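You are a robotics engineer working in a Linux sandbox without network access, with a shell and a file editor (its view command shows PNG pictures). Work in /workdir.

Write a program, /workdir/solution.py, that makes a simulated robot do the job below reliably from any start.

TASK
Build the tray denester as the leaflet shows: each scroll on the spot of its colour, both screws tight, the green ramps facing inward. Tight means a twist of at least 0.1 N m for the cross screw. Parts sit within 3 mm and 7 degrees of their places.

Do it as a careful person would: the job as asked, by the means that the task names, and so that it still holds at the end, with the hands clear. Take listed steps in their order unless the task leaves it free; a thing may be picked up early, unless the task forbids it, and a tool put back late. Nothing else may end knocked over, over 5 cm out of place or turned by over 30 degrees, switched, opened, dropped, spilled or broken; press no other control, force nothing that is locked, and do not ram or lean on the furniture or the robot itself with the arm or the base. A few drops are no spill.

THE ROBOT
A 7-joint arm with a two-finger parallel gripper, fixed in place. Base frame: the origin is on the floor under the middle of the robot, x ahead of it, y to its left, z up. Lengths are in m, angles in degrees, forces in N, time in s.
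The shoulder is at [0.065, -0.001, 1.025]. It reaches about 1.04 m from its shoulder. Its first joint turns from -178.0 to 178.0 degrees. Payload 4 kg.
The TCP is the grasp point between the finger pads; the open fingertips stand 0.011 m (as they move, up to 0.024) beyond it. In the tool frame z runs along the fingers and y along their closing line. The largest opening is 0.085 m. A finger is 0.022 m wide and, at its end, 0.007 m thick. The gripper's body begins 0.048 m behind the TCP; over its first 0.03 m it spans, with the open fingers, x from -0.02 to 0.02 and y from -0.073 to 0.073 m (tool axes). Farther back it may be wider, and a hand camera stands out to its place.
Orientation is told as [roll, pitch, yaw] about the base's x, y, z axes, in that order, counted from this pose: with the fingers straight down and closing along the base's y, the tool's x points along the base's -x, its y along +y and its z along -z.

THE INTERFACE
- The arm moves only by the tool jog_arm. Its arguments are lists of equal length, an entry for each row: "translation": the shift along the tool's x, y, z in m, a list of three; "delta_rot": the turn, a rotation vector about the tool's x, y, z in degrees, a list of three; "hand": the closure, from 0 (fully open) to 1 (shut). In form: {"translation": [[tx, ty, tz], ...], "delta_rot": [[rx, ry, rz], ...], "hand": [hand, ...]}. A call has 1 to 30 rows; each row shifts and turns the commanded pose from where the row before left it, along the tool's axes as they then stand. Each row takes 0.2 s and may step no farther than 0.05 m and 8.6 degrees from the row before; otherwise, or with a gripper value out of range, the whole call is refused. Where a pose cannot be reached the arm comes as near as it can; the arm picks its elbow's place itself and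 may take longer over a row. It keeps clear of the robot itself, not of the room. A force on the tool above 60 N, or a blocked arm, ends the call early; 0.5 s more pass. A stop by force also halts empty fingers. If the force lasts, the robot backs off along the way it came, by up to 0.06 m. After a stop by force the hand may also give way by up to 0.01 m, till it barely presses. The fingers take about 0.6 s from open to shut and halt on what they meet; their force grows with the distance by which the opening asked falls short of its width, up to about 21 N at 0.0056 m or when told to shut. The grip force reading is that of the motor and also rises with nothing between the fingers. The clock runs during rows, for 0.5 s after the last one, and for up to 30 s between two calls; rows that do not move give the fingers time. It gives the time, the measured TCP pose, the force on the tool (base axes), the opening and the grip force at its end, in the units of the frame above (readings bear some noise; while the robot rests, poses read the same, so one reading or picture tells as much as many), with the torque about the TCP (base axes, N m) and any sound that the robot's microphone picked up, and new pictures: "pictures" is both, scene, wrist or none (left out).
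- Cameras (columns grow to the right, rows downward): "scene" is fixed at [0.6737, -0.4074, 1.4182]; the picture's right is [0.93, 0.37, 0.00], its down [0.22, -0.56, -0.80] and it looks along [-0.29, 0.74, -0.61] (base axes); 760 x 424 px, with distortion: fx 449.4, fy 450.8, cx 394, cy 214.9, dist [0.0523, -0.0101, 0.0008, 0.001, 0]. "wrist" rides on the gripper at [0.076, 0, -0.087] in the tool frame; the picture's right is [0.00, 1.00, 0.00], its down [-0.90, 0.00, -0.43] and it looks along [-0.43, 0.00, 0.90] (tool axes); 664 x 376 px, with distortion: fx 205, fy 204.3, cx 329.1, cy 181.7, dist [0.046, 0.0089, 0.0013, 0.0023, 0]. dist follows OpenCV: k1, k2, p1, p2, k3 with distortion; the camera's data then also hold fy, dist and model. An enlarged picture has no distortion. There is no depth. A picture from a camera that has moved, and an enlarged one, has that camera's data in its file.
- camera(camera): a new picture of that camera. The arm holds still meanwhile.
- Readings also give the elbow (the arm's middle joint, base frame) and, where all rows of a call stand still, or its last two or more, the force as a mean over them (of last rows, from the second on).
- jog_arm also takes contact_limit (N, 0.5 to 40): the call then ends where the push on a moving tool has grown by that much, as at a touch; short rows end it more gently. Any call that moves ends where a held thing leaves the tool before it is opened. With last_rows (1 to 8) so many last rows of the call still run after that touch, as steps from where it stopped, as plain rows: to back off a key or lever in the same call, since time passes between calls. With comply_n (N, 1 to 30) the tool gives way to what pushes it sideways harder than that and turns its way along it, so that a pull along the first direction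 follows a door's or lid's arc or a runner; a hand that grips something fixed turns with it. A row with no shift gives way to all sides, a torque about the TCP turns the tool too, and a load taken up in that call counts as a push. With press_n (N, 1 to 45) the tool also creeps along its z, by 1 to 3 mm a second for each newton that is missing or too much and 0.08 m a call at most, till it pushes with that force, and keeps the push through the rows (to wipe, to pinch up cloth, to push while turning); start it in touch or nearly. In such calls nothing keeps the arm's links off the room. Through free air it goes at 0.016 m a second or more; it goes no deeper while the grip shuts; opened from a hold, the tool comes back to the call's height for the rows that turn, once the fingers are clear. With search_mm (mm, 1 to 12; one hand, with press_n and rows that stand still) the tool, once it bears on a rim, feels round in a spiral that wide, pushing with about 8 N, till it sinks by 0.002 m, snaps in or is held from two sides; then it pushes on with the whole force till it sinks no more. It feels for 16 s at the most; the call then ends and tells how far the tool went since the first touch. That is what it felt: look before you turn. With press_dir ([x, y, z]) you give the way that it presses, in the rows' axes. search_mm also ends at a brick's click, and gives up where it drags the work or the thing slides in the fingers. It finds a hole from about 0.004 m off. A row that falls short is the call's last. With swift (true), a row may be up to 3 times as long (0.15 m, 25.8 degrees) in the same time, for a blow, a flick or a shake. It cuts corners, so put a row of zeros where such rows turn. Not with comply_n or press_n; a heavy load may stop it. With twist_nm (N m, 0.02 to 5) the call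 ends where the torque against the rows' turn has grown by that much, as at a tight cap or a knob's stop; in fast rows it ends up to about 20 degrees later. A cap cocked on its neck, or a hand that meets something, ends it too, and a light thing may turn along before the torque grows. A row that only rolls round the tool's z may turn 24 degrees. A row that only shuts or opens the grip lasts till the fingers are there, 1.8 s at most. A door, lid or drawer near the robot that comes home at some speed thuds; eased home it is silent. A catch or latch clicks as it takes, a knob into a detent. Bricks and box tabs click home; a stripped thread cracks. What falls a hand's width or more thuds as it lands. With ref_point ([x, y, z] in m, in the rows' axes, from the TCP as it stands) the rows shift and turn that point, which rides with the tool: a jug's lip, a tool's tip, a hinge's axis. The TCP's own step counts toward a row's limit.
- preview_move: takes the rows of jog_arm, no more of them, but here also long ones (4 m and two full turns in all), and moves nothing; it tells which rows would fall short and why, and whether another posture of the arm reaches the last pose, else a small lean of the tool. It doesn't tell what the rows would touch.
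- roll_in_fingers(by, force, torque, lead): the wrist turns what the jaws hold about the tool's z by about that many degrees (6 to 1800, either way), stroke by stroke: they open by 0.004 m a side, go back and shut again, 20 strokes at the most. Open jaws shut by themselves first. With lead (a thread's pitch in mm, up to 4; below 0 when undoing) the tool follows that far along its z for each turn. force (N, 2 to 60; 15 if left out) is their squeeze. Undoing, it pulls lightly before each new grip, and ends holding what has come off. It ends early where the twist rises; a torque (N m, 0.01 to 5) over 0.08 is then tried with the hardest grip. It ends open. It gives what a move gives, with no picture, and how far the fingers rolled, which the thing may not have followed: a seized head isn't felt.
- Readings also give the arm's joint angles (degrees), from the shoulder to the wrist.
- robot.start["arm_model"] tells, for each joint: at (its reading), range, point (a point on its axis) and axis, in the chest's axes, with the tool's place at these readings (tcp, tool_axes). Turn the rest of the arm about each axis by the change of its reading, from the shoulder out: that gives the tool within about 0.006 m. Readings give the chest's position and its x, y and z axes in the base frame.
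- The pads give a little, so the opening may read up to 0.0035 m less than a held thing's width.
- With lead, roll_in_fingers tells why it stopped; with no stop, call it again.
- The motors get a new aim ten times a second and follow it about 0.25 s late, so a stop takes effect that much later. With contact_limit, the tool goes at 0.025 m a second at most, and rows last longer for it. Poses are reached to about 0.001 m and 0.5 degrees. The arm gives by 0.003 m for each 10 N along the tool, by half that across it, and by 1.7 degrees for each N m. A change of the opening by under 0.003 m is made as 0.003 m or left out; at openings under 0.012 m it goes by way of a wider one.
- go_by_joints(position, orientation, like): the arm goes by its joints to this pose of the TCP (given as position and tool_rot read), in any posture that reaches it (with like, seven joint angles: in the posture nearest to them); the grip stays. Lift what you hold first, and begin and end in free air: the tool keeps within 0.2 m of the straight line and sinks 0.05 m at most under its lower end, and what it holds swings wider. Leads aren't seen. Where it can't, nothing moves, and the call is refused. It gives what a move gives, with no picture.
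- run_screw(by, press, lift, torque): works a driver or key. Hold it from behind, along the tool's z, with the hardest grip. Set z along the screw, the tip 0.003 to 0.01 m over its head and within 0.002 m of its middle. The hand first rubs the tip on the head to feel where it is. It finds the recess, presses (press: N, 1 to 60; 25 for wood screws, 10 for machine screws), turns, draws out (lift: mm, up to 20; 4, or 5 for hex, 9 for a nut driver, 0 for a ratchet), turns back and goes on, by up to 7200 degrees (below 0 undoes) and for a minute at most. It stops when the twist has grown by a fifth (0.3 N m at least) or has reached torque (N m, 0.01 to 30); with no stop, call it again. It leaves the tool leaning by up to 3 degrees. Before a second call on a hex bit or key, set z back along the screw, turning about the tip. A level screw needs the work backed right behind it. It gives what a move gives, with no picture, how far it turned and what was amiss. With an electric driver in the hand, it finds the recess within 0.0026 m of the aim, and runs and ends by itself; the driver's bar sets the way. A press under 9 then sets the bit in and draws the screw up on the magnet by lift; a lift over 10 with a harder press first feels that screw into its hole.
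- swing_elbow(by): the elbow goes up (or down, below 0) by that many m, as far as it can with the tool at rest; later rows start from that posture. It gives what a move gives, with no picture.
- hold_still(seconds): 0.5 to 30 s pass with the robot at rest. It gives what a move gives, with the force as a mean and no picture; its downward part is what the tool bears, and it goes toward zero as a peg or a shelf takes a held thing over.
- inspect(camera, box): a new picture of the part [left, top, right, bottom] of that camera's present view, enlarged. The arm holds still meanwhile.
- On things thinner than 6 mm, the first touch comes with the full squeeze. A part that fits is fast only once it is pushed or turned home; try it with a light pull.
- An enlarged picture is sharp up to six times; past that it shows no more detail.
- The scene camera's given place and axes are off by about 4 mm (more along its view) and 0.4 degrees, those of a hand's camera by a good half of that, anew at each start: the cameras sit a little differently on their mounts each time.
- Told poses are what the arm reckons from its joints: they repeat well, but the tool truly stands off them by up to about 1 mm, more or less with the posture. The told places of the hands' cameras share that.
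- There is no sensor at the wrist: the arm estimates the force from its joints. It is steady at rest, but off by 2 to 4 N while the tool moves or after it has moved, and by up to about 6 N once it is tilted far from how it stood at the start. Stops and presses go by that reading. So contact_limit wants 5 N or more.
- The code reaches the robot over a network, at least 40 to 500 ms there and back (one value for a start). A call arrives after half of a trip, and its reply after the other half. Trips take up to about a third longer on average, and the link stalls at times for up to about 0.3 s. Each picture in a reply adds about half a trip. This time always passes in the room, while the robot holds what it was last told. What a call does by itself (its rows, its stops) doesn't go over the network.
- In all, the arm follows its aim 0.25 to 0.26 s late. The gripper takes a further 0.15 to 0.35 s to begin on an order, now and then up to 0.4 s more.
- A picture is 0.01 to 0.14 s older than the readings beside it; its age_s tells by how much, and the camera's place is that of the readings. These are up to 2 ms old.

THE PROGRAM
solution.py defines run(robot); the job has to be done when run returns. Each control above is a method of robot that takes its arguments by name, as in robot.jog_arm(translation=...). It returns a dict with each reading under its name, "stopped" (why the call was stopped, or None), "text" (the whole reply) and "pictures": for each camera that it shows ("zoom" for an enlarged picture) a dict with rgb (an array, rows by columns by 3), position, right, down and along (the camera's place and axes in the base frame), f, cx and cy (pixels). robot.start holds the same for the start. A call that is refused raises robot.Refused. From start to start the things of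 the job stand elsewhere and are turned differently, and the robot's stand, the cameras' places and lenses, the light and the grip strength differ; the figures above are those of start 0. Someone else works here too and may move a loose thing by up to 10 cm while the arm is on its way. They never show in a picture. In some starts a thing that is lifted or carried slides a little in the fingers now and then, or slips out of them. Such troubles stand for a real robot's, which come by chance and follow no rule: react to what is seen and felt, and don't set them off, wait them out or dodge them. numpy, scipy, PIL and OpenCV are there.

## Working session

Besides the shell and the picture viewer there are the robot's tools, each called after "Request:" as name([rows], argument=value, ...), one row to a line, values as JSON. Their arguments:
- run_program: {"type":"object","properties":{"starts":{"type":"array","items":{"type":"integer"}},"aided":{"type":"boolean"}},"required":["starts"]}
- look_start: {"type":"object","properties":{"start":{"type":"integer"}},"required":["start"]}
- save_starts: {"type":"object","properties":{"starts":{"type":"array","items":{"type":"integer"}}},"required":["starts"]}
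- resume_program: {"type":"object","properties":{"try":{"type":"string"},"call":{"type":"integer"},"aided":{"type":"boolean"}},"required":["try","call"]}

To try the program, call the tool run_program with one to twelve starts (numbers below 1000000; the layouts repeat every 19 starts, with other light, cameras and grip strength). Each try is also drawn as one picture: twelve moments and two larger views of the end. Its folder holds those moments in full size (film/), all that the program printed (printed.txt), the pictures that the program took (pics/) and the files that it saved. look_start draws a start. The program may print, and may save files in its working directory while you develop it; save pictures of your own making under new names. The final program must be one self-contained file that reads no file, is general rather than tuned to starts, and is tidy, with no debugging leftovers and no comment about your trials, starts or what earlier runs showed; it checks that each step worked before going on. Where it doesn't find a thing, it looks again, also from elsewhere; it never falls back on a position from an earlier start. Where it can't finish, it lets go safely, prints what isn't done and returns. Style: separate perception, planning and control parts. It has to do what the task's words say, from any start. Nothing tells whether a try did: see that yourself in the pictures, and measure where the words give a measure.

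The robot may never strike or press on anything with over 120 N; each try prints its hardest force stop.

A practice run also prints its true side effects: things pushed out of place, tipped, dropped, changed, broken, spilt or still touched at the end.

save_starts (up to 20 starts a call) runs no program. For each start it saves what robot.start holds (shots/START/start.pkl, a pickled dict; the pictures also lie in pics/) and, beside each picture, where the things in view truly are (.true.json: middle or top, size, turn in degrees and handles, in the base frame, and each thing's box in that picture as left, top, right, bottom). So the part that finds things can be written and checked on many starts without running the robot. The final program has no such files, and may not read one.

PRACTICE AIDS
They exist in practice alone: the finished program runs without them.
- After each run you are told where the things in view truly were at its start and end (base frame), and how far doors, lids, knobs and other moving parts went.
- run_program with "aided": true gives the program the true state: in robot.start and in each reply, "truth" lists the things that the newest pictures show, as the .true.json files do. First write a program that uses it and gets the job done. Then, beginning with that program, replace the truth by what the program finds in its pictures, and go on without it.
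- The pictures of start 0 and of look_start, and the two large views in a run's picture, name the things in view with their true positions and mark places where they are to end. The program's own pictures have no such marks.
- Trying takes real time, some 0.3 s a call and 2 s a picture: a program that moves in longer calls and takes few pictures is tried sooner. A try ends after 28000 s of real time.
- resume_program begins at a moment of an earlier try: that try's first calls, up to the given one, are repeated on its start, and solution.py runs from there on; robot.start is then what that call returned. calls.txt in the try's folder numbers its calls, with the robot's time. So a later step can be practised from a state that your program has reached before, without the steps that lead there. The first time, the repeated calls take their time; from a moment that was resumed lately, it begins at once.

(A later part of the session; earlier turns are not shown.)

Request:
run_program(starts=[113,114,115,116,117,118,119,120,121,122,123,124], aided=true)

```text
start 113: the program ran to its end; ended at 1574 s after 574 calls; force stops 0; side effects: none; picture: runs/040_start113/film.png
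truly, at the start (base frame, m): blue scroll middle [0.095, 0.636, 0.784], turned -51.0 degrees; blue scroll middle [0.22, 0.483, 0.784], turned -51.0 degrees; yellow scroll middle [0.136, 0.585, 0.784], turned -51.0 degrees; yellow scroll middle [0.178, 0.534, 0.784], turned -51.0 degrees; guide rod middle [0.149, 0.68, 0.813], turned -51.0 degrees; guide rod middle [0.191, 0.629, 0.813], turned -51.0 degrees; guide rod middle [0.232, 0.578, 0.813], turned -51.0 degrees; guide rod middle [0.274, 0.527, 0.813], turned -51.0 degrees; bearing bar middle [0.576, 0.137, 0.772], turned -33.0 degrees; end guide middle [0.693, 0.144, 0.795], turned -33.0 degrees; bearing bar middle [0.691, 0.061, 0.772], turned -33.0 degrees; end guide middle [0.751, 0.105, 0.795], turned -33.0 degrees; top frame middle [0.335, 0.728, 0.757], turned -56.0 degrees; cross screw middle [0.588, 0.212, 0.771], turned -33.0 degrees; cross screw middle [0.634, 0.182, 0.771], turned -33.0 degrees; parts board middle [0.184, 0.581, 0.75], turned -51.0 degrees
truly, at the end (base frame, m): blue scroll middle [0.418, 0.418, 0.794], turned -45.0 degrees; blue scroll middle [0.565, 0.452, 0.794], turned -43.0 degrees; yellow scroll middle [0.474, 0.361, 0.794], turned -45.0 degrees; yellow scroll middle [0.509, 0.509, 0.794], turned -45.0 degrees; guide rod middle [0.397, 0.453, 0.841], turned -45.0 degrees; guide rod middle [0.51, 0.34, 0.841], turned -45.0 degrees; guide rod middle [0.473, 0.53, 0.841], turned -45.0 degrees; guide rod middle [0.586, 0.417, 0.841], turned -50.0 degrees; bearing bar middle [0.537, 0.48, 0.81], turned 133.0 degrees; end guide middle [0.435, 0.492, 0.805], turned 135.0 degrees; bearing bar middle [0.446, 0.39, 0.81], turned -46.0 degrees; end guide middle [0.548, 0.378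, 0.805], turned -45.0 degrees; top frame middle [0.491, 0.435, 0.899], turned 135.0 degrees; cross screw middle [0.446, 0.39, 0.809], turned 122.0 degrees; leaflet middle [0.768, 0.534, 0.873], turned -52.0 degrees; parts board middle [0.184, 0.581, 0.75], turned -51.0 degrees
The driver: it has shifted in the fingers.
real 1637 s, robot 1574 s, placed 15, pictures 146

start 114: the program ran to its end; ended at 1559 s after 591 calls; force stops 0; side effects: none; picture: runs/040_start114/film.png
truly, at the start (base frame, m): blue scroll middle [0.107, 0.606, 0.784], turned -45.0 degrees; blue scroll middle [0.248, 0.467, 0.784], turned -45.0 degrees; yellow scroll middle [0.154, 0.56, 0.784], turned -45.0 degrees; yellow scroll middle [0.201, 0.513, 0.784], turned -45.0 degrees; guide rod middle [0.156, 0.656, 0.813], turned -45.0 degrees; guide rod middle [0.203, 0.61, 0.813], turned -45.0 degrees; guide rod middle [0.25, 0.563, 0.813], turned -45.0 degrees; guide rod middle [0.297, 0.517, 0.813], turned -45.0 degrees; bearing bar middle [0.547, 0.17, 0.772], turned -51.0 degrees; end guide middle [0.66, 0.141, 0.795], turned -51.0 degrees; bearing bar middle [0.634, 0.063, 0.772], turned -51.0 degrees; end guide middle [0.704, 0.087, 0.795], turned -51.0 degrees; top frame middle [0.32, 0.682, 0.757], turned -53.0 degrees; cross screw middle [0.616, 0.196, 0.771], turned -51.0 degrees; parts board middle [0.202, 0.561, 0.75], turned -45.0 degrees
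truly, at the end (base frame, m): blue scroll middle [0.418, 0.418, 0.794], turned -45.0 degrees; blue scroll middle [0.564, 0.452, 0.794], turned -45.0 degrees; yellow scroll middle [0.474, 0.361, 0.794], turned -45.0 degrees; yellow scroll middle [0.508, 0.509, 0.794], turned -45.0 degrees; guide rod middle [0.397, 0.453, 0.841], turned -45.0 degrees; guide rod middle [0.51, 0.34, 0.841], turned -45.0 degrees; guide rod middle [0.473, 0.53, 0.841], turned -45.0 degrees; guide rod middle [0.586, 0.416, 0.841], turned -45.0 degrees; bearing bar middle [0.536, 0.481, 0.81], turned 133.0 degrees; end guide middle [0.435, 0.491, 0.805], turned 135.0 degrees; bearing bar middle [0.446, 0.389, 0.81], turned 134.0 degrees; end guide middle [0.548, 0.379, 0.805], turned -45.0 degrees; top frame middle [0.491, 0.435, 0.899], turned -45.0 degrees; cross screw middle [0.537, 0.48, 0.809], turned 72.0 degrees; cross screw middle [0.446, 0.39, 0.809], turned 79.0 degrees; leaflet middle [0.642, 0.652, 0.873], turned -43.0 degrees
The driver: it isn't where it was.
real 1660 s, robot 1559 s, placed 15, pictures 152

start 115: the program ran to its end; ended at 1610 s after 600 calls; force stops 0; side effects: none; picture: runs/040_start115/film.png
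truly, at the start (base frame, m): blue scroll middle [0.486, 0.501, 0.784], turned -86.0 degrees; blue scroll middle [0.499, 0.304, 0.784], turned -86.0 degrees; yellow scroll middle [0.49, 0.435, 0.784], turned -86.0 degrees; yellow scroll middle [0.494, 0.37, 0.784], turned -86.0 degrees; guide rod middle [0.556, 0.506, 0.813], turned -86.0 degrees; guide rod middle [0.56, 0.44, 0.813], turned -86.0 degrees; guide rod middle [0.564, 0.374, 0.813], turned -86.0 degrees; guide rod middle [0.569, 0.308, 0.813], turned -86.0 degrees; bearing bar middle [0.523, -0.224, 0.772], turned -87.0 degrees; end guide middle [0.597, -0.314, 0.795], turned -87.0 degrees; bearing bar middle [0.53, -0.362, 0.772], turned -87.0 degrees; end guide middle [0.601, -0.384, 0.795], turned -87.0 degrees; top frame middle [0.753, 0.371, 0.757], turned -105.0 degrees; cross screw middle [0.591, -0.19, 0.771], turned -87.0 degrees; cross screw middle [0.594, -0.245, 0.771], turned -87.0 degrees; parts board middle [0.561, -0.291, 0.758], turned -87.0 degrees
truly, at the end (base frame, m): blue scroll middle [0.592, 0.101, 0.794], turned -90.0 degrees; blue scroll middle [0.718, 0.02, 0.794], turned -90.0 degrees; yellow scroll middle [0.591, 0.021, 0.794], turned -89.0 degrees; yellow scroll middle [0.718, 0.1, 0.794], turned -90.0 degrees; guide rod middle [0.601, 0.14, 0.841], turned -89.0 degrees; guide rod middle [0.601, -0.02, 0.841], turned -84.0 degrees; guide rod middle [0.709, 0.14, 0.84], turned -90.0 degrees; guide rod middle [0.709, -0.02, 0.84], turned -90.0 degrees; bearing bar middle [0.718, 0.06, 0.81], turned 89.0 degrees; end guide middle [0.655, 0.14, 0.805], turned 90.0 degrees; bearing bar middle [0.592, 0.061, 0.81], turned 88.0 degrees; end guide middle [0.655, -0.02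, 0.805], turned -90.0 degrees; top frame middle [0.655, 0.06, 0.899], turned -90.0 degrees; cross screw middle [0.719, 0.06, 0.809], turned 68.0 degrees; cross screw middle [0.591, 0.06, 0.809], turned 91.0 degrees; leaflet middle [0.918, 0.01, 0.873], turned -90.0 degrees
real 1691 s, robot 1610 s, placed 15, pictures 148

start 116: the program ran to its end; ended at 1370 s after 578 calls; force stops 0; side effects: none; picture: runs/040_start116/film.png
truly, at the start (base frame, m): blue scroll middle [0.027, 0.59, 0.784], turned -44.0 degrees; blue scroll middle [0.169, 0.452, 0.784], turned -44.0 degrees; yellow scroll middle [0.074, 0.544, 0.784], turned -44.0 degrees; yellow scroll middle [0.121, 0.498, 0.784], turned -44.0 degrees; guide rod middle [0.075, 0.64, 0.813], turned -44.0 degrees; guide rod middle [0.123, 0.594, 0.813], turned -44.0 degrees; guide rod middle [0.17, 0.548, 0.813], turned -44.0 degrees; guide rod middle [0.217, 0.502, 0.813], turned -44.0 degrees; bearing bar middle [0.496, 0.123, 0.772], turned -44.0 degrees; end guide middle [0.612, 0.108, 0.795], turned -44.0 degrees; bearing bar middle [0.594, 0.027, 0.772], turned -44.0 degrees; end guide middle [0.662, 0.059, 0.795], turned -44.0 degrees; top frame middle [0.317, 0.626, 0.757], turned -50.0 degrees; cross screw middle [0.523, 0.195, 0.771], turned -44.0 degrees; cross screw middle [0.562, 0.157, 0.771], turned -44.0 degrees; parts board middle [0.57, 0.1, 0.758], turned -44.0 degrees
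truly, at the end (base frame, m): blue scroll middle [0.382, 0.383, 0.794], turned -45.0 degrees; blue scroll middle [0.529, 0.417, 0.794], turned -45.0 degrees; yellow scroll middle [0.439, 0.326, 0.794], turned -45.0 degrees; yellow scroll middle [0.473, 0.473, 0.794], turned -45.0 degrees; guide rod middle [0.361, 0.418, 0.841], turned -45.0 degrees; guide rod middle [0.474, 0.305, 0.841], turned -45.0 degrees; guide rod middle [0.438, 0.494, 0.841], turned -45.0 degrees; guide rod middle [0.551, 0.381, 0.841], turned -39.0 degrees; bearing bar middle [0.502, 0.445, 0.81], turned 135.0 degrees; end guide middle [0.4, 0.456, 0.805], turned 135.0 degrees; bearing bar middle [0.41, 0.354, 0.81], turned 134.0 degrees; end guide middle [0.513, 0.343, 0.805], turned -45.0 degrees; top frame middle [0.456, 0.4, 0.899], turned -45.0 degrees; cross screw middle [0.501, 0.445, 0.809], turned 88.0 degrees; cross screw middle [0.411, 0.354, 0.809], turned 129.0 degrees; leaflet middle [0.629, 0.639, 0.873], turned -53.0 degrees
The driver: it met something on its way.
The driver: it has shifted in the fingers.
The end guide: it met something on its way.
real 1451 s, robot 1370 s, placed 15, pictures 148

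start 117: the program ran to its end; ended at 1360 s after 558 calls; force stops 0; side effects: none; picture: runs/040_start117/film.png
truly, at the start (base frame, m): blue scroll middle [0.047, 0.47, 0.784], turned -53.0 degrees; blue scroll middle [0.166, 0.312, 0.784], turned -53.0 degrees; yellow scroll middle [0.086, 0.417, 0.784], turned -53.0 degrees; yellow scroll middle [0.126, 0.365, 0.784], turned -53.0 degrees; guide rod middle [0.102, 0.512, 0.813], turned -53.0 degrees; guide rod middle [0.142, 0.46, 0.813], turned -53.0 degrees; guide rod middle [0.182, 0.407, 0.813], turned -53.0 degrees; guide rod middle [0.222, 0.354, 0.813], turned -53.0 degrees; bearing bar middle [0.486, 0.045, 0.772], turned -56.0 degrees; end guide middle [0.596, 0.006, 0.795], turned -56.0 degrees; bearing bar middle [0.563, -0.07, 0.772], turned -56.0 degrees; end guide middle [0.635, -0.052, 0.795], turned -56.0 degrees; top frame middle [0.265, 0.581, 0.757], turned -17.0 degrees; cross screw middle [0.527, 0.11, 0.771], turned -56.0 degrees; cross screw middle [0.557, 0.064, 0.771], turned -56.0 degrees; parts board middle [0.553, 0.007, 0.758], turned -56.0 degrees
truly, at the end (base frame, m): blue scroll middle [0.347, 0.277, 0.794], turned -45.0 degrees; blue scroll middle [0.494, 0.311, 0.794], turned -45.0 degrees; yellow scroll middle [0.403, 0.22, 0.794], turned -45.0 degrees; yellow scroll middle [0.438, 0.367, 0.794], turned -45.0 degrees; guide rod middle [0.326, 0.312, 0.841], turned -45.0 degrees; guide rod middle [0.439, 0.199, 0.84], turned -45.0 degrees; guide rod middle [0.402, 0.388, 0.841], turned -45.0 degrees; guide rod middle [0.515, 0.275, 0.841], turned -45.0 degrees; bearing bar middle [0.466, 0.339, 0.81], turned -45.0 degrees; end guide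 middle [0.365, 0.35, 0.805], turned 135.0 degrees; bearing bar middle [0.375, 0.248, 0.81], turned -46.0 degrees; end guide middle [0.478, 0.237, 0.805], turned -45.0 degrees; top frame middle [0.421, 0.293, 0.899], turned -45.0 degrees; cross screw middle [0.466, 0.339, 0.809], turned 83.0 degrees; cross screw middle [0.375, 0.248, 0.809], turned 136.0 degrees; leaflet middle [0.63, 0.367, 0.873], turned -44.0 degrees
real 1506 s, robot 1360 s, placed 15, pictures 142

start 118: the program ran to its end; ended at 1494 s after 570 calls; force stops 0; side effects: none; picture: runs/040_start118/film.png
truly, at the start (base frame, m): blue scroll middle [0.039, 0.559, 0.784], turned -45.0 degrees; blue scroll middle [0.178, 0.418, 0.784], turned -45.0 degrees; yellow scroll middle [0.086, 0.512, 0.784], turned -45.0 degrees; yellow scroll middle [0.132, 0.465, 0.784], turned -45.0 degrees; guide rod middle [0.089, 0.608, 0.813], turned -45.0 degrees; guide rod middle [0.135, 0.561, 0.813], turned -45.0 degrees; guide rod middle [0.182, 0.514, 0.813], turned -45.0 degrees; guide rod middle [0.228, 0.467, 0.813], turned -45.0 degrees; bearing bar middle [0.492, 0.113, 0.772], turned -57.0 degrees; end guide middle [0.602, 0.073, 0.795], turned -57.0 degrees; bearing bar middle [0.568, -0.003, 0.772], turned -57.0 degrees; end guide middle [0.641, 0.014, 0.795], turned -57.0 degrees; top frame middle [0.286, 0.59, 0.757], turned -44.0 degrees; parts board middle [0.134, 0.513, 0.75], turned -45.0 degrees
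truly, at the end (base frame, m): blue scroll middle [0.347, 0.347, 0.794], turned -45.0 degrees; blue scroll middle [0.494, 0.381, 0.794], turned -45.0 degrees; yellow scroll middle [0.403, 0.29, 0.794], turned -45.0 degrees; yellow scroll middle [0.437, 0.438, 0.794], turned -45.0 degrees; guide rod middle [0.326, 0.383, 0.841], turned -45.0 degrees; guide rod middle [0.439, 0.269, 0.841], turned -45.0 degrees; guide rod middle [0.402, 0.459, 0.84], turned -45.0 degrees; guide rod middle [0.516, 0.346, 0.841], turned -45.0 degrees; bearing bar middle [0.466, 0.409, 0.81], turned 134.0 degrees; end guide middle [0.364, 0.421, 0.805], turned 135.0 degrees; bearing bar middle [0.375, 0.318, 0.81], turned 134.0 degrees; end guide middle [0.477, 0.308, 0.805], turned -45.0 degrees; top frame middle [0.421, 0.364, 0.899], turned -45.0 degrees; cross screw middle [0.375, 0.319, 0.809], turned 95.0 degrees; hoop rest middle [0.286, 0.59, 0.746], turned -44.0 degrees; leaflet middle [0.656, 0.571, 0.873], turned -31.0 degrees
real 1607 s, robot 1493 s, placed 15, pictures 146

start 119: the program ran to its end; ended at 1346 s after 547 calls; force stops 0; side effects: none; picture: runs/040_start119/film.png
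truly, at the start (base frame, m): blue scroll middle [0.071, 0.495, 0.784], turned -47.0 degrees; blue scroll middle [0.207, 0.35, 0.784], turned -47.0 degrees; yellow scroll middle [0.116, 0.446, 0.784], turned -47.0 degrees; yellow scroll middle [0.161, 0.398, 0.784], turned -47.0 degrees; guide rod middle [0.122, 0.543, 0.813], turned -47.0 degrees; guide rod middle [0.167, 0.495, 0.813], turned -47.0 degrees; guide rod middle [0.212, 0.446, 0.813], turned -47.0 degrees; guide rod middle [0.257, 0.398, 0.813], turned -47.0 degrees; bearing bar middle [0.565, 0.024, 0.772], turned -52.0 degrees; end guide middle [0.678, -0.007, 0.795], turned -52.0 degrees; bearing bar middle [0.65, -0.084, 0.772], turned -52.0 degrees; end guide middle [0.721, -0.062, 0.795], turned -52.0 degrees; top frame middle [0.352, 0.501, 0.757], turned -41.0 degrees; cross screw middle [0.601, 0.092, 0.771], turned -52.0 degrees; cross screw middle [0.635, 0.049, 0.771], turned -52.0 degrees; parts board middle [0.635, -0.008, 0.758], turned -52.0 degrees
truly, at the end (base frame, m): blue scroll middle [0.417, 0.276, 0.794], turned -45.0 degrees; blue scroll middle [0.565, 0.31, 0.794], turned -44.0 degrees; yellow scroll middle [0.474, 0.22, 0.794], turned -44.0 degrees; yellow scroll middle [0.509, 0.367, 0.794], turned -45.0 degrees; guide rod middle [0.397, 0.312, 0.841], turned -45.0 degrees; guide rod middle [0.51, 0.199, 0.841], turned -45.0 degrees; guide rod middle [0.473, 0.388, 0.841], turned -45.0 degrees; guide rod middle [0.586, 0.275, 0.841], turned -45.0 degrees; bearing bar middle [0.538, 0.339, 0.81], turned -46.0 degrees; end guide middle [0.435, 0.35, 0.805], turned 135.0 degrees; bearing bar middle [0.446, 0.248, 0.81], turned -46.0 degrees; end guide middle [0.548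, 0.237, 0.805], turned -45.0 degrees; top frame middle [0.491, 0.293, 0.899], turned 135.0 degrees; cross screw middle [0.537, 0.339, 0.809], turned 141.0 degrees; cross screw middle [0.446, 0.248, 0.809], turned 145.0 degrees; leaflet middle [0.704, 0.443, 0.873], turned -46.0 degrees
real 1446 s, robot 1346 s, placed 15, pictures 136

start 120: the program ran to its end; ended at 1409 s after 544 calls; force stops 0; side effects: none; picture: runs/040_start120/film.png
truly, at the start (base frame, m): blue scroll middle [0.022, 0.592, 0.784], turned -44.0 degrees; blue scroll middle [0.165, 0.455, 0.784], turned -44.0 degrees; yellow scroll middle [0.07, 0.547, 0.784], turned -44.0 degrees; yellow scroll middle [0.118, 0.501, 0.784], turned -44.0 degrees; guide rod middle [0.071, 0.643, 0.813], turned -44.0 degrees; guide rod middle [0.119, 0.597, 0.813], turned -44.0 degrees; guide rod middle [0.166, 0.551, 0.813], turned -44.0 degrees; guide rod middle [0.214, 0.506, 0.813], turned -44.0 degrees; bearing bar middle [0.48, 0.193, 0.772], turned -50.0 degrees; end guide middle [0.594, 0.166, 0.795], turned -50.0 degrees; bearing bar middle [0.569, 0.087, 0.772], turned -50.0 degrees; end guide middle [0.64, 0.113, 0.795], turned -50.0 degrees; top frame middle [0.237, 0.701, 0.757], turned -17.0 degrees; cross screw middle [0.514, 0.262, 0.771], turned -50.0 degrees; cross screw middle [0.549, 0.22, 0.771], turned -50.0 degrees; parts board middle [0.552, 0.163, 0.758], turned -50.0 degrees
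truly, at the end (base frame, m): blue scroll middle [0.347, 0.418, 0.794], turned -45.0 degrees; blue scroll middle [0.494, 0.452, 0.794], turned -45.0 degrees; yellow scroll middle [0.404, 0.362, 0.794], turned -45.0 degrees; yellow scroll middle [0.438, 0.509, 0.794], turned -45.0 degrees; guide rod middle [0.326, 0.453, 0.84], turned -45.0 degrees; guide rod middle [0.439, 0.34, 0.841], turned -45.0 degrees; guide rod middle [0.402, 0.53, 0.841], turned -45.0 degrees; guide rod middle [0.515, 0.417, 0.841], turned -45.0 degrees; bearing bar middle [0.466, 0.48, 0.81], turned 134.0 degrees; end guide middle [0.365, 0.491, 0.805], turned 135.0 degrees; bearing bar middle [0.375, 0.39, 0.81], turned 135.0 degrees; end guide middle [0.477, 0.379, 0.805], turned -45.0 degrees; top frame middle [0.421, 0.435, 0.899], turned -45.0 degrees; cross screw middle [0.466, 0.48, 0.809], turned 89.0 degrees; cross screw middle [0.375, 0.39, 0.809], turned 94.0 degrees; cross screwdriver middle [0.645, 0.357, 0.755], turned 124.0 degrees
real 1493 s, robot 1409 s, placed 15, pictures 135

start 121: the program ran to its end; ended at 2231 s after 653 calls; force stops 0; side effects: none; picture: runs/040_start121/film.png
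truly, at the start (base frame, m): blue scroll middle [0.086, 0.487, 0.784], turned -44.0 degrees; blue scroll middle [0.23, 0.351, 0.784], turned -44.0 degrees; yellow scroll middle [0.134, 0.442, 0.784], turned -44.0 degrees; yellow scroll middle [0.182, 0.396, 0.784], turned -44.0 degrees; guide rod middle [0.135, 0.538, 0.813], turned -44.0 degrees; guide rod middle [0.182, 0.493, 0.813], turned -44.0 degrees; guide rod middle [0.23, 0.447, 0.813], turned -44.0 degrees; guide rod middle [0.278, 0.402, 0.813], turned -44.0 degrees; bearing bar middle [0.561, 0.049, 0.772], turned -50.0 degrees; end guide middle [0.675, 0.023, 0.795], turned -50.0 degrees; bearing bar middle [0.65, -0.056, 0.772], turned -50.0 degrees; end guide middle [0.721, -0.031, 0.795], turned -50.0 degrees; top frame middle [0.299, 0.615, 0.757], turned -27.0 degrees; cross screw middle [0.594, 0.118, 0.771], turned -50.0 degrees; cross screw middle [0.63, 0.076, 0.771], turned -50.0 degrees; parts board middle [0.632, 0.019, 0.758], turned -50.0 degrees
truly, at the end (base frame, m): blue scroll middle [0.383, 0.312, 0.794], turned -45.0 degrees; blue scroll middle [0.529, 0.346, 0.794], turned -45.0 degrees; yellow scroll middle [0.439, 0.256, 0.794], turned -45.0 degrees; yellow scroll middle [0.473, 0.403, 0.794], turned -45.0 degrees; guide rod middle [0.135, 0.538, 0.813], turned -44.0 degrees; guide rod middle [0.182, 0.493, 0.813], turned -44.0 degrees; guide rod middle [0.23, 0.447, 0.813], turned -44.0 degrees; guide rod middle [0.278, 0.402, 0.813], turned -44.0 degrees; bearing bar middle [0.501, 0.374, 0.81], turned -45.0 degrees; end guide middle [0.675, 0.023, 0.795], turned -50.0 degrees; bearing bar middle [0.41, 0.284, 0.81], turned -45.0 degrees; end guide middle [0.721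, -0.031, 0.795], turned -50.0 degrees; top frame middle [0.299, 0.615, 0.757], turned -27.0 degrees; cross screw middle [0.622, 0.125, 0.764], turned -31.0 degrees; cross screw middle [0.63, 0.076, 0.771], turned -50.0 degrees; cross screwdriver middle [0.671, 0.188, 0.755], turned 119.0 degrees
The cross screw: it has slipped from the fingers.
The cross screw: it isn't where it was.
Not finished: the cross screw gave too much trouble. Not in place: cross screw, cross screw, end guide, end guide, guide rod, guide rod, guide rod, guide rod, top frame. Screws not tight: 2.
real 2157 s, robot 2230 s, placed 6, pictures 234

start 122: the program ran to its end; ended at 1352 s after 561 calls; force stops 0; side effects: none; picture: runs/040_start122/film.png
truly, at the start (base frame, m): blue scroll middle [0.177, 0.508, 0.784], turned -40.0 degrees; blue scroll middle [0.329, 0.382, 0.784], turned -40.0 degrees; yellow scroll middle [0.228, 0.466, 0.784], turned -40.0 degrees; yellow scroll middle [0.279, 0.424, 0.784], turned -40.0 degrees; guide rod middle [0.221, 0.562, 0.813], turned -40.0 degrees; guide rod middle [0.272, 0.52, 0.813], turned -40.0 degrees; guide rod middle [0.323, 0.478, 0.813], turned -40.0 degrees; guide rod middle [0.374, 0.436, 0.813], turned -40.0 degrees; bearing bar middle [0.632, 0.069, 0.772], turned -39.0 degrees; end guide middle [0.749, 0.064, 0.795], turned -39.0 degrees; bearing bar middle [0.739, -0.018, 0.772], turned -39.0 degrees; end guide middle [0.804, 0.02, 0.795], turned -39.0 degrees; top frame middle [0.377, 0.627, 0.757], turned -35.0 degrees; cross screw middle [0.653, 0.143, 0.771], turned -39.0 degrees; cross screw middle [0.695, 0.108, 0.771], turned -39.0 degrees
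truly, at the end (base frame, m): blue scroll middle [0.488, 0.347, 0.794], turned -45.0 degrees; blue scroll middle [0.636, 0.381, 0.794], turned -45.0 degrees; yellow scroll middle [0.545, 0.291, 0.794], turned -45.0 degrees; yellow scroll middle [0.579, 0.438, 0.794], turned -44.0 degrees; guide rod middle [0.467, 0.383, 0.841], turned -45.0 degrees; guide rod middle [0.581, 0.269, 0.841], turned -45.0 degrees; guide rod middle [0.544, 0.459, 0.841], turned -45.0 degrees; guide rod middle [0.657, 0.346, 0.841], turned -45.0 degrees; bearing bar middle [0.607, 0.41, 0.81], turned -46.0 degrees; end guide middle [0.506, 0.421, 0.805], turned 135.0 degrees; bearing bar middle [0.517, 0.319, 0.81], turned -46.0 degrees; end guide middle [0.618, 0.307, 0.805], turned -45.0 degrees; top frame middle [0.562, 0.364, 0.899], turned 135.0 degrees; cross screw middle [0.517, 0.319, 0.809], turned 131.0 degrees; leaflet middle [0.771, 0.56, 0.873], turned -53.0 degrees; parts board middle [0.275, 0.472, 0.75], turned -40.0 degrees
real 1509 s, robot 1352 s, placed 15, pictures 138

start 123: the program ran to its end; ended at 1585 s after 629 calls; force stops 0; side effects: none; picture: runs/040_start123/film.png
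truly, at the start (base frame, m): blue scroll middle [0.089, 0.509, 0.784], turned -53.0 degrees; blue scroll middle [0.207, 0.35, 0.784], turned -53.0 degrees; yellow scroll middle [0.128, 0.456, 0.784], turned -53.0 degrees; yellow scroll middle [0.168, 0.403, 0.784], turned -53.0 degrees; guide rod middle [0.145, 0.551, 0.813], turned -53.0 degrees; guide rod middle [0.184, 0.498, 0.813], turned -53.0 degrees; guide rod middle [0.224, 0.445, 0.813], turned -53.0 degrees; guide rod middle [0.263, 0.392, 0.813], turned -53.0 degrees; bearing bar middle [0.523, 0.028, 0.772], turned -43.0 degrees; end guide middle [0.64, 0.015, 0.795], turned -43.0 degrees; bearing bar middle [0.624, -0.066, 0.772], turned -43.0 degrees; end guide middle [0.691, -0.033, 0.795], turned -43.0 degrees; top frame middle [0.347, 0.642, 0.757], turned -76.0 degrees; parts board middle [0.176, 0.451, 0.75], turned -53.0 degrees
truly, at the end (base frame, m): blue scroll middle [0.382, 0.312, 0.794], turned -45.0 degrees; blue scroll middle [0.53, 0.346, 0.794], turned -45.0 degrees; yellow scroll middle [0.439, 0.256, 0.794], turned -45.0 degrees; yellow scroll middle [0.473, 0.402, 0.794], turned -44.0 degrees; guide rod middle [0.361, 0.347, 0.841], turned -45.0 degrees; guide rod middle [0.474, 0.234, 0.841], turned -45.0 degrees; guide rod middle [0.438, 0.424, 0.841], turned -45.0 degrees; guide rod middle [0.551, 0.31, 0.841], turned -45.0 degrees; bearing bar middle [0.501, 0.374, 0.81], turned -46.0 degrees; end guide middle [0.399, 0.386, 0.805], turned 135.0 degrees; bearing bar middle [0.411, 0.284, 0.81], turned -46.0 degrees; end guide middle [0.513, 0.273, 0.805], turned -45.0 degrees; top frame middle [0.456, 0.329, 0.899], turned 135.0 degrees; cross screw middle [0.411,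 0.284, 0.809], turned 156.0 degrees; leaflet middle [0.725, 0.505, 0.873], turned -48.0 degrees; parts board middle [0.176, 0.451, 0.75], turned -53.0 degrees
The blue scroll: it isn't where it was.
real 1767 s, robot 1585 s, placed 15, pictures 155

start 124: the program ran to its end; ended at 1543 s after 587 calls; force stops 0; side effects: none; picture: runs/040_start124/film.png
truly, at the start (base frame, m): blue scroll middle [0.026, 0.517, 0.784], turned -44.0 degrees; blue scroll middle [0.169, 0.38, 0.784], turned -44.0 degrees; yellow scroll middle [0.074, 0.471, 0.784], turned -44.0 degrees; yellow scroll middle [0.121, 0.425, 0.784], turned -44.0 degrees; guide rod middle [0.074, 0.567, 0.813], turned -44.0 degrees; guide rod middle [0.122, 0.521, 0.813], turned -44.0 degrees; guide rod middle [0.17, 0.476, 0.813], turned -44.0 degrees; guide rod middle [0.217, 0.43, 0.813], turned -44.0 degrees; bearing bar middle [0.56, 0.041, 0.772], turned -52.0 degrees; end guide middle [0.673, 0.01, 0.795], turned -52.0 degrees; bearing bar middle [0.645, -0.068, 0.772], turned -52.0 degrees; end guide middle [0.716, -0.046, 0.795], turned -52.0 degrees; top frame middle [0.283, 0.596, 0.757], turned -68.0 degrees; parts board middle [0.122, 0.473, 0.75], turned -44.0 degrees; hoop rest middle [0.283, 0.596, 0.746], turned -68.0 degrees
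truly, at the end (base frame, m): blue scroll middle [0.383, 0.312, 0.794], turned -45.0 degrees; blue scroll middle [0.529, 0.346, 0.794], turned -44.0 degrees; yellow scroll middle [0.439, 0.255, 0.794], turned -45.0 degrees; yellow scroll middle [0.473, 0.403, 0.794], turned -45.0 degrees; guide rod middle [0.361, 0.347, 0.84], turned -45.0 degrees; guide rod middle [0.474, 0.234, 0.841], turned -45.0 degrees; guide rod middle [0.438, 0.424, 0.841], turned -45.0 degrees; guide rod middle [0.551, 0.31, 0.841], turned -45.0 degrees; bearing bar middle [0.501, 0.374, 0.81], turned -46.0 degrees; end guide middle [0.4, 0.385, 0.805], turned 135.0 degrees; bearing bar middle [0.411, 0.284, 0.81], turned -46.0 degrees; end guide middle [0.513, 0.272, 0.805], turned -45.0 degrees; top frame middle [0.456, 0.329, 0.899], turned 135.0 degrees; cross screw middle [0.411, 0.284, 0.809], turned 136.0 degrees; leaflet middle [0.656, 0.551, 0.873], turned -39.0 degrees; hoop rest middle [0.283, 0.596, 0.746], turned -68.0 degrees
The yellow scroll: it isn't where it was.
real 1626 s, robot 1543 s, placed 15, pictures 153
```

```bash
cd /workdir && n=$(grep -n "== PART 6" runs/040_start121/log.txt | head -1 | cut -d: -f1); sed -n "$n,\$p" runs/040_start121/log.txt | grep -E "REC|PLAN|>>|held|look_at|STOP|open_to<close|==" | cut -c1-215 | head -70
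```

```text
== PART 6 cross screw call 179
   fit look_at SCREW pic 65 sup 0.95 d [0.0, -0.7, 0.0, -0.0, 0.0, -0.0] at [594.1, 117.5, 760.9]
188 t379  open_to<close_on [594.1, 117.3, 801.4] [0.1, 0.0, 175.3] w10.7 F [1.9, 1.9, 1.4] j [21, 83, -20, 52, -1]   
   held bring cross screw pic 66 sup 0.92 d [-0.0, 0.3, -0.2, -0.0, -0.0, -0.0] at [594.6, 117.7, 781.8]
   held bring cross screw pic 67 sup 0.91 d [-0.0, 0.3, -0.0, -0.0, -0.0, -0.0] at [588.9, 298.4, 785.3]
193 t393  bring<lower_into [571.8, 325.9, 840.9] [0.2, 0.1, -149.3] w0.0 F [0.8, 1.2, 0.1] j [15, 66, -13, 64, 6] STOP stopped in row 4: the held thing left the tool; the commanded pose is now the measured one  
>> The cross screw: it has slipped from the fingers.
   REC cross screw pic 70 r90 0.59 [506, 374, 818] ax[-0.62, -0.04, -0.78] off109 ; 0.57 [575, 307, 776] ax[-0.12, 0.55, -0.83] off4
   REC cross screw pic 73 r25 0.41 [502, 370, 818] ax[-0.17, 0.44, -0.88] off108 ; 0.40 [502, 370, 818] ax[-0.09, 0.46, -0.88] off108
   REC cross screw pic 76 r25 0.57 [576, 303, 774] ax[-0.36, 0.91, 0.21] off1 ; 0.57 [576, 303, 774] ax[-0.36, 0.91, 0.23] off1
   REC cross screw pic 79 r90 0.26 [608, 313, 804] ax[0.24, -0.54, -0.8] off46 ; 0.26 [608, 314, 805] ax[0.24, -0.61, -0.76] off47
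   REC cross screw pic 82 r90 0.58 [500, 378, 819] ax[0.17, -0.55, -0.82] off115 ; 0.46 [496, 407, 789] ax[-0.32, -0.05, -0.95] off131
   REC cross screw pic 85 r25 0.40 [504, 376, 818] ax[-0.41, -0.33, -0.85] off110 ; 0.39 [498, 375, 818] ax[0.46, -0.24, -0.86] off114
   REC cross screw pic 88 r25 0.23 [514, 431, 848] ax[0.78, 0.4, -0.48] off160 ; 0.19 [517, 432, 849] ax[-0.31, -0.43, -0.85] off160
   REC cross screw pic 91 r90 0.44 [669, 179, 769] ax[-0.15, 0.12, -0.98] off17 ; 0.43 [686, 179, 771] ax[-0.41, 0.6, 0.69] off24
   REC cross screw pic 94 r25 0.27 [674, 198, 762] ax[-0.8, -0.5, -0.33] off12 ; 0.25 [672, 197, 761] ax[0.04, -0.39, -0.92] off11
   REC cross screw pic 97 r90 0.60 [503, 377, 819] ax[-0.12, -0.44, -0.89] off113 ; 0.58 [361, 347, 801] ax[-0.02, -0.38, -0.93] off220
   REC cross screw pic 100 r25 0.42 [498, 375, 819] ax[0.39, -0.26, -0.88] off114 ; 0.39 [498, 375, 819] ax[0.44, -0.24, -0.87] off114
   REC cross screw pic 103 r25 0.42 [364, 346, 797] ax[-0.25, -0.33, -0.91] off217 ; 0.40 [362, 347, 799] ax[-0.27, -0.17, -0.95] off218
   REC cross screw pic 106 r90 0.54 [492, 192, 750] ax[-0.1, 0.44, -0.89] off141 ; 0.52 [495, 194, 749] ax[-0.44, 0.07, -0.9] off138
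   REC cross screw pic 109 r25 0.47 [495, 195, 751] ax[-0.35, -0.09, -0.93] off137 ; 0.44 [489, 196, 751] ax[0.36, -0.22, -0.9] off139
   REC cross screw pic 112 r25 0.43 [594, 118, 771] ax[0.0, -0.0, 1.0] off55 ; 0.23 [599, 119, 777] ax[0.77, 0.22, 0.6] off54
   REC cross screw pic 115 r90 0.60 [529, 318, 796] ax[0.95, -0.02, -0.32] off53 ; 0.59 [529, 318, 796] ax[0.94, 0.02, -0.34] off53
   REC cross screw pic 118 r25 0.40 [548, 309, 799] ax[-0.28, 0.6, 0.75] off37 ; 0.37 [551, 310, 798] ax[-0.17, -0.16, -0.97] off35
   REC cross screw pic 121 r25 0.43 [407, 285, 818] ax[0.37, -0.24, -0.9] off174 ; 0.42 [413, 286, 818] ax[-0.45, -0.28, -0.85] off169
   PLAN cross screw none base-rel [112, 62, 2, -16, -77, -19]
334 t1001  feel<drag [576.6, 309.2, 804.9] [0.0, 0.0, -179.8] w0.0 F [0.9, 0.9, 1.9] j [6, 69, -5, 58, -26] STOP stopped in row 12: the force on the tool changed by as much as was asked; the commanded pose now lies 
   REC cross screw pic 126 r90 0.60 [568, 280, 746] ax[-0.02, 0.55, -0.84] off5 ; 0.60 [566, 275, 744] ax[-0.23, -0.95, 0.2] off0
   REC cross screw pic 129 r25 0.59 [567, 275, 744] ax[-0.25, -0.95, 0.2] off1 ; 0.58 [567, 275, 744] ax[-0.29, -0.95, 0.16] off1
   REC cross screw pic 132 r25 0.58 [566, 275, 744] ax[-0.26, -0.94, 0.2] off1 ; 0.56 [567, 275, 743] ax[-0.23, -0.97, -0.02] off2
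   REC cross screw pic 135 r90 0.15 [614, 307, 798] ax[0.24, -0.59, -0.77] off78 ; 0.14 [614, 303, 791] ax[0.13, -0.5, -0.85] off73
   REC cross screw pic 138 r90 0.62 [504, 372, 818] ax[-0.39, 0.26, -0.88] off137 ; 0.61 [500, 377, 818] ax[0.16, -0.5, -0.85] off143
   REC cross screw pic 141 r25 0.42 [498, 375, 818] ax[0.4, -0.24, -0.88] off142 ; 0.39 [498, 375, 818] ax[0.43, -0.24, -0.87] off142
   REC cross screw pic 144 r25 0.17 [518, 432, 851] ax[-0.17, -0.62, -0.77] off196 ; 0.16 [513, 429, 846] ax[0.78, 0.42, -0.46] off193
   REC cross screw pic 147 r90 0.47 [669, 177, 767] ax[-0.2, 0.17, -0.97] off16 ; 0.40 [644, 255, 744] ax[-0.52, 0.69, -0.51] off73
   REC cross screw pic 150 r25 0.26 [672, 197, 761] ax[0.05, -0.38, -0.92] off11 ; 0.26 [668, 197, 755] ax[0.55, -0.71, 0.44] off10
   REC cross screw pic 153 r90 0.63 [413, 283, 820] ax[-0.3, 0.19, -0.94] off171 ; 0.57 [408, 287, 818] ax[0.34, -0.47, -0.82] off174
   REC cross screw pic 156 r25 0.42 [411, 280, 818] ax[-0.18, 0.42, -0.89] off172 ; 0.41 [411, 280, 819] ax[-0.15, 0.47, -0.87] off172
   REC cross screw pic 159 r25 0.38 [498, 375, 819] ax[0.42, -0.24, -0.88] off142 ; 0.38 [504, 375, 817] ax[-0.4, -0.28, -0.87] off139
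   REC cross screw pic 162 r90 0.55 [496, 195, 750] ax[-0.54, -0.04, -0.84] off107 ; 0.55 [496, 195, 750] ax[-0.54, -0.06, -0.84] off107
   REC cross screw pic 165 r25 0.48 [495, 195, 751] ax[-0.38, -0.13, -0.92] off107 ; 0.48 [495, 195, 751] ax[-0.38, -0.12, -0.92] off107
   REC cross screw pic 168 r25 0.43 [594, 118, 771] ax[-0.0, -0.0, 1.0] off55 ; 0.26 [599, 119, 777] ax[0.82, 0.21, 0.53] off54
   REC cross screw pic 171 r90 0.64 [414, 284, 818] ax[-0.56, -0.04, -0.83] off169 ; 0.63 [408, 285, 819] ax[0.29, -0.14, -0.95] off176
   REC cross screw pic 174 r25 0.42 [407, 285, 818] ax[0.39, -0.24, -0.89] off176 ; 0.41 [413, 285, 818] ax[-0.4, -0.31, -0.86] off170
   REC cross screw pic 177 r25 0.48 [495, 195, 750] ax[-0.38, -0.14, -0.91] off107 ; 0.43 [494, 196, 750] ax[-0.23, -0.26, -0.94] off107
   PLAN cross screw none base-rel [111, 48, -28, 80, -46, 98]
475 t1602  feel<drag [567.0, 264.7, 774.5] [0.0, 0.0, 135.1] w0.0 F [1.3, 1.8, 2.2] j [16, 78, -16, 51, -60] STOP stopped in row 12: the force on the tool changed by as much as was asked; the commanded pose now lies
   REC cross screw pic 182 r90 0.78 [566, 257, 751] ax[0.01, 0.02, -1.0] off-1 ; 0.78 [566, 257, 751] ax[0.03, 0.01, -1.0] off-1
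   REC cross screw pic 185 r25 0.75 [566, 257, 749] ax[-0.01, 0.0, -1.0] off-1 ; 0.75 [566, 257, 750] ax[-0.02, -0.0, -1.0] off-1
   PLAN cross screw none base-rel [128, 27, -10, 32, -176, 0]
501 t1702  feel<drag [569.8, 258.0, 783.9] [0.1, 0.0, -134.9] w0.0 F [1.7, 2.2, 0.9] j [12, 78, -11, 51, 26] STOP stopped in row 12: the force on the tool changed by as much as was asked; the commanded pose now lies
   REC cross screw pic 190 r90 0.78 [594, 259, 750] ax[0.01, 0.07, -1.0] off-1 ; 0.78 [594, 259, 750] ax[0.0, 0.06, -1.0] off-1
   REC cross screw pic 193 r25 0.73 [595, 258, 749] ax[-0.02, -0.01, -1.0] off-1 ; 0.72 [594, 259, 749] ax[0.01, 0.05, -1.0] off-1
   PLAN cross screw none base-rel [148, 48, -10, 86, -157, 1]
526 t1799  feel<drag [596.6, 256.2, 783.9] [0.0, 0.1, -135.0] w0.0 F [1.6, 1.4, 2.4] j [-1, 71, 1, 54, 18] STOP stopped in row 12: the force on the tool changed by as much as was asked; the commanded pose now lies o
   REC cross screw pic 198 r90 0.76 [594, 259, 751] ax[0.01, 0.02, -1.0] off-1 ; 0.76 [594, 259, 750] ax[-0.05, 0.01, -1.0] off-1
   REC cross screw pic 201 r25 0.74 [595, 259, 750] ax[-0.01, 0.03, -1.0] off-1 ; 0.74 [595, 259, 750] ax[-0.01, 0.03, -1.0] off-1
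   PLAN cross screw none base-rel [147, 49, -10, -47, -172, -1]
552 t1899  feel<drag [597.3, 256.7, 784.3] [-0.3, -0.1, -179.8] w0.0 F [1.8, 2.3, 1.5] j [10, 72, -11, 55, -17] STOP stopped in row 12: the force on the tool changed by as much as was asked; the commanded pose now l
   REC cross screw pic 206 r90 0.71 [603, 246, 744] ax[-0.27, 0.46, -0.84] off4 ; 0.68 [603, 242, 744] ax[-0.37, 0.91, 0.2] off0
   REC cross screw pic 209 r25 0.68 [603, 242, 744] ax[-0.38, 0.9, 0.2] off0 ; 0.68 [603, 242, 745] ax[-0.37, 0.9, 0.23] off1
   PLAN cross screw home w10/23 lean27 base-rel [174, 39, -28, -15, -78, -18]
580 t2001  open_to<close_on [600.1, 250.9, 766.7] [-0.1, 27.1, 113.0] w10.7 F [0.7, 2.5, 4.4] j [27, 67, 2, 59, -104]   
   held bring cross screw pic 212 sup 0.56 d [-13.2, -0.3, 17.7, -0.1, -7.7, 0.3] at [605.1, 238.7, 739.4]
   held bring cross screw pic 213 sup 0.56 d [0.3, 0.2, 0.0, -0.0, -0.0, 0.4] at [606.8, 145.0, 777.1]
   held lower_into cross screw pic 214 sup 0.58 d [0.4, -0.1, 0.2, -0.0, -0.4, 0.1] at [594.5, 117.3, 779.8]
   fit look_at SCREW pic 216 sup 0.49 d [0.1, 3.5, -0.0, 0.0, 0.0, 0.0] at [597.5, 118.1, 760.9]
>> The cross screw: it isn't where it was.
   REC cross screw pic 220 r90 0.69 [603, 101, 765] ax[0.69, 0.69, 0.22] off2 ; 0.68 [603, 101, 764] ax[0.69, 0.68, 0.25] off1
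   REC cross screw pic 223 r25 0.68 [603, 101, 764] ax[0.71, 0.68, 0.2] off1 ; 0.68 [603, 101, 764] ax[0.71, 0.66, 0.24] off1
```

```bash
cd /workdir && for n in $(grep -n ">> .*met something" runs/040_start116/log.txt | cut -d: -f1); do sed -n "$((n-7)),$((n+8))p" runs/040_start116/log.txt | cut -c1-190; echo; done
```

```text
382 t918  swing_driver<use_driver [375.1, 480.8, 908.8] [0.3, 60.2, -44.9] w31.6 F [0.8, 2.0, 1.4] j [-34, 75, -32, 66, 117]   
383 t919  go<move [375.4, 479.2, 970.3] [0.3, 59.9, -44.8] w31.6 F [1.4, 2.1, 0.6] j [-35, 73, -32, 70, 112]   
   held bring driver pic 90 sup 0.30 d [-12.7, -0.1, -0.6, -0.0, -22.3, 0.2] at [456.1, 398.0, 861.7]
385 t930  bring<set_down [481.6, 424.2, 947.7] [0.2, 60.0, -44.9] w31.6 F [0.4, 1.3, 1.5] j [-31, 52, -28, 87, 112]   
   held bring driver pic 91 sup 0.42 d [-11.6, -0.2, 1.1, 0.0, -15.0, -0.1] at [552.3, 353.8, 824.6]
387 t939  bring<set_down [588.3, 420.8, 850.6] [-28.8, 0.6, -129.6] w31.6 F [-1.7, 0.7, 0.4] j [-4, 19, -22, 97, 22]   
388 t946  bring<set_down [661.5, 324.9, 817.7] [8.5, 4.0, 145.8] w35.5 F [-1.6, -6.9, 1.1] j [19, 22, -11, 91, -62] STOP stopped in row 21: the force on the tool changed by as much as was as
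>> The driver: it met something on its way.
   Tz 0.81
390 t948  go<move [661.3, 324.5, 822.7] [8.7, 4.5, 145.9] w35.5 F [-3.5, -6.9, -1.9] j [19, 22, -10, 92, -62]   
   held bring driver pic 92 sup 0.07 d [0.1, -0.2, 0.0, 0.0, -0.0, -0.2] at [532.4, 415.6, 835.0]
>> The driver: it has shifted in the fingers.
   Tz 0.76
393 t952  go<move [661.5, 324.0, 829.7] [8.9, 4.5, 146.3] w35.2 F [-3.1, -6.2, -2.2] j [19, 20, -10, 93, -61]   
394 t962  bring<set_down [747.8, 208.7, 800.9] [-3.7, 17.3, 104.6] w32.9 F [-1.3, -0.2, 1.2] j [27, 30, -8, 78, -94]   
395 t965  feel<set_down [749.3, 208.2, 766.5] [-3.5, 18.0, 105.3] w31.9 F [-0.8, 0.3, 1.0] j [27, 30, -8, 75, -95] STOP stopped in row 15: the force on the tool changed by as much as was ask

   fit look_at GUIDE pic 102 sup 0.97 d [-1.5, 0.2, -0.4, -0.0, -0.0, 0.3] at [661.5, 59.2, 761.4]
428 t1047  go<move [665.3, 55.6, 854.5] [0.1, -0.2, 135.4] w52.8 F [-1.3, 0.1, 2.1] j [26, 65, -22, 68, -36]   
429 t1050  feel<grasp [665.7, 55.6, 819.5] [0.1, -0.2, 135.3] w52.8 F [-2.5, -1.1, 1.1] j [25, 67, -22, 63, -35]   
430 t1052  open_to<close_on [665.3, 55.7, 819.6] [0.1, 0.0, 135.5] w40.0 F [-1.1, -0.4, 0.2] j [25, 67, -22, 63, -35]   
431 t1053  go<move [665.7, 55.8, 840.2] [0.1, 0.0, 135.4] w40.0 F [-0.4, -0.5, 0.7] j [25, 66, -22, 66, -36]   
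   held bring end guide pic 103 sup 0.89 d [-1.1, -0.2, 1.5, -0.0, 0.7, -0.2] at [661.6, 59.9, 780.5]
433 t1058  bring<lower_into [661.3, 85.7, 838.4] [0.8, 0.5, 135.2] w40.0 F [-0.9, 1.0, -1.4] j [26, 66, -21, 66, -39] STOP stopped in row 6: the force on the tool changed by as much as was a
>> The end guide: it met something on its way.
   Tz 0.05
435 t1060  go<move [662.0, 85.1, 845.7] [0.8, 0.6, 135.2] w40.0 F [-1.3, 0.9, -0.2] j [26, 65, -21, 67, -39]   
   held bring end guide pic 104 sup 0.97 d [-0.5, -0.5, 20.2, 0.2, 2.9, -0.2] at [659.8, 86.6, 767.1]
437 t1065  bring<lower_into [667.1, 53.6, 858.8] [0.3, -2.8, 135.2] w40.0 F [-1.3, -0.7, 1.5] j [24, 61, -22, 72, -36]   
   held lower_into end guide pic 105 sup 0.95 d [-0.1, -0.0, 0.1, 0.0, 0.1, -0.1] at [662.1, 58.9, 780.4]
439 t1066  go<move [667.1, 53.3, 856.4] [0.3, -2.8, 135.2] w40.0 F [-1.0, -0.3, 1.1] j [24, 61, -22, 72, -36]   
440 t1068  feel<lower_into [666.8, 53.8, 841.8] [0.3, -2.8, 135.2] w40.0 F [-0.4, 1.3, 1.8] j [24, 62, -22, 70, -35]   
441 t1069  open_to<release [666.8, 53.8, 841.9] [0.3, -2.8, 135.2] w48.8 F [-0.4, 1.3, 2.5] j [24, 62, -22, 70, -35]   
```

```bash
cd /workdir && ls && wc -l src/*.py && diff -r src src_037; grep -n "ATTEMPTS" src/*.py
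```

```text
dev
pics
runs
shots
solution.py
solution_037.py
src
src_027
src_030
src_031
src_034
src_036
src_037
start0
   329 src/a_geometry.py
   292 src/b_kit.py
   544 src/c_perception.py
   505 src/d_planning.py
   138 src/e_control.py
   548 src/f_job.py
  2356 total
diff -r src/d_planning.py src_037/d_planning.py
56,57c56,57
<     excess = np.maximum([2 * (far - EASY_REACH), 4 * (330 - near), roll - 125, swivel - 65, bend - 105, 35 - bend], 0)
<     beyond = far > REACH or near < 312 or roll > 165 or bend > 116 or swivel > 95
---
>     excess = np.maximum([2 * (far - EASY_REACH), roll - 125, swivel - 65, bend - 105, 35 - bend], 0)
>     beyond = far > REACH or near < 330 or roll > 165 or bend > 116 or swivel > 95
src/f_job.py:5:ATTEMPTS = 10
src/f_job.py:378:        for _ in range(ATTEMPTS):
```

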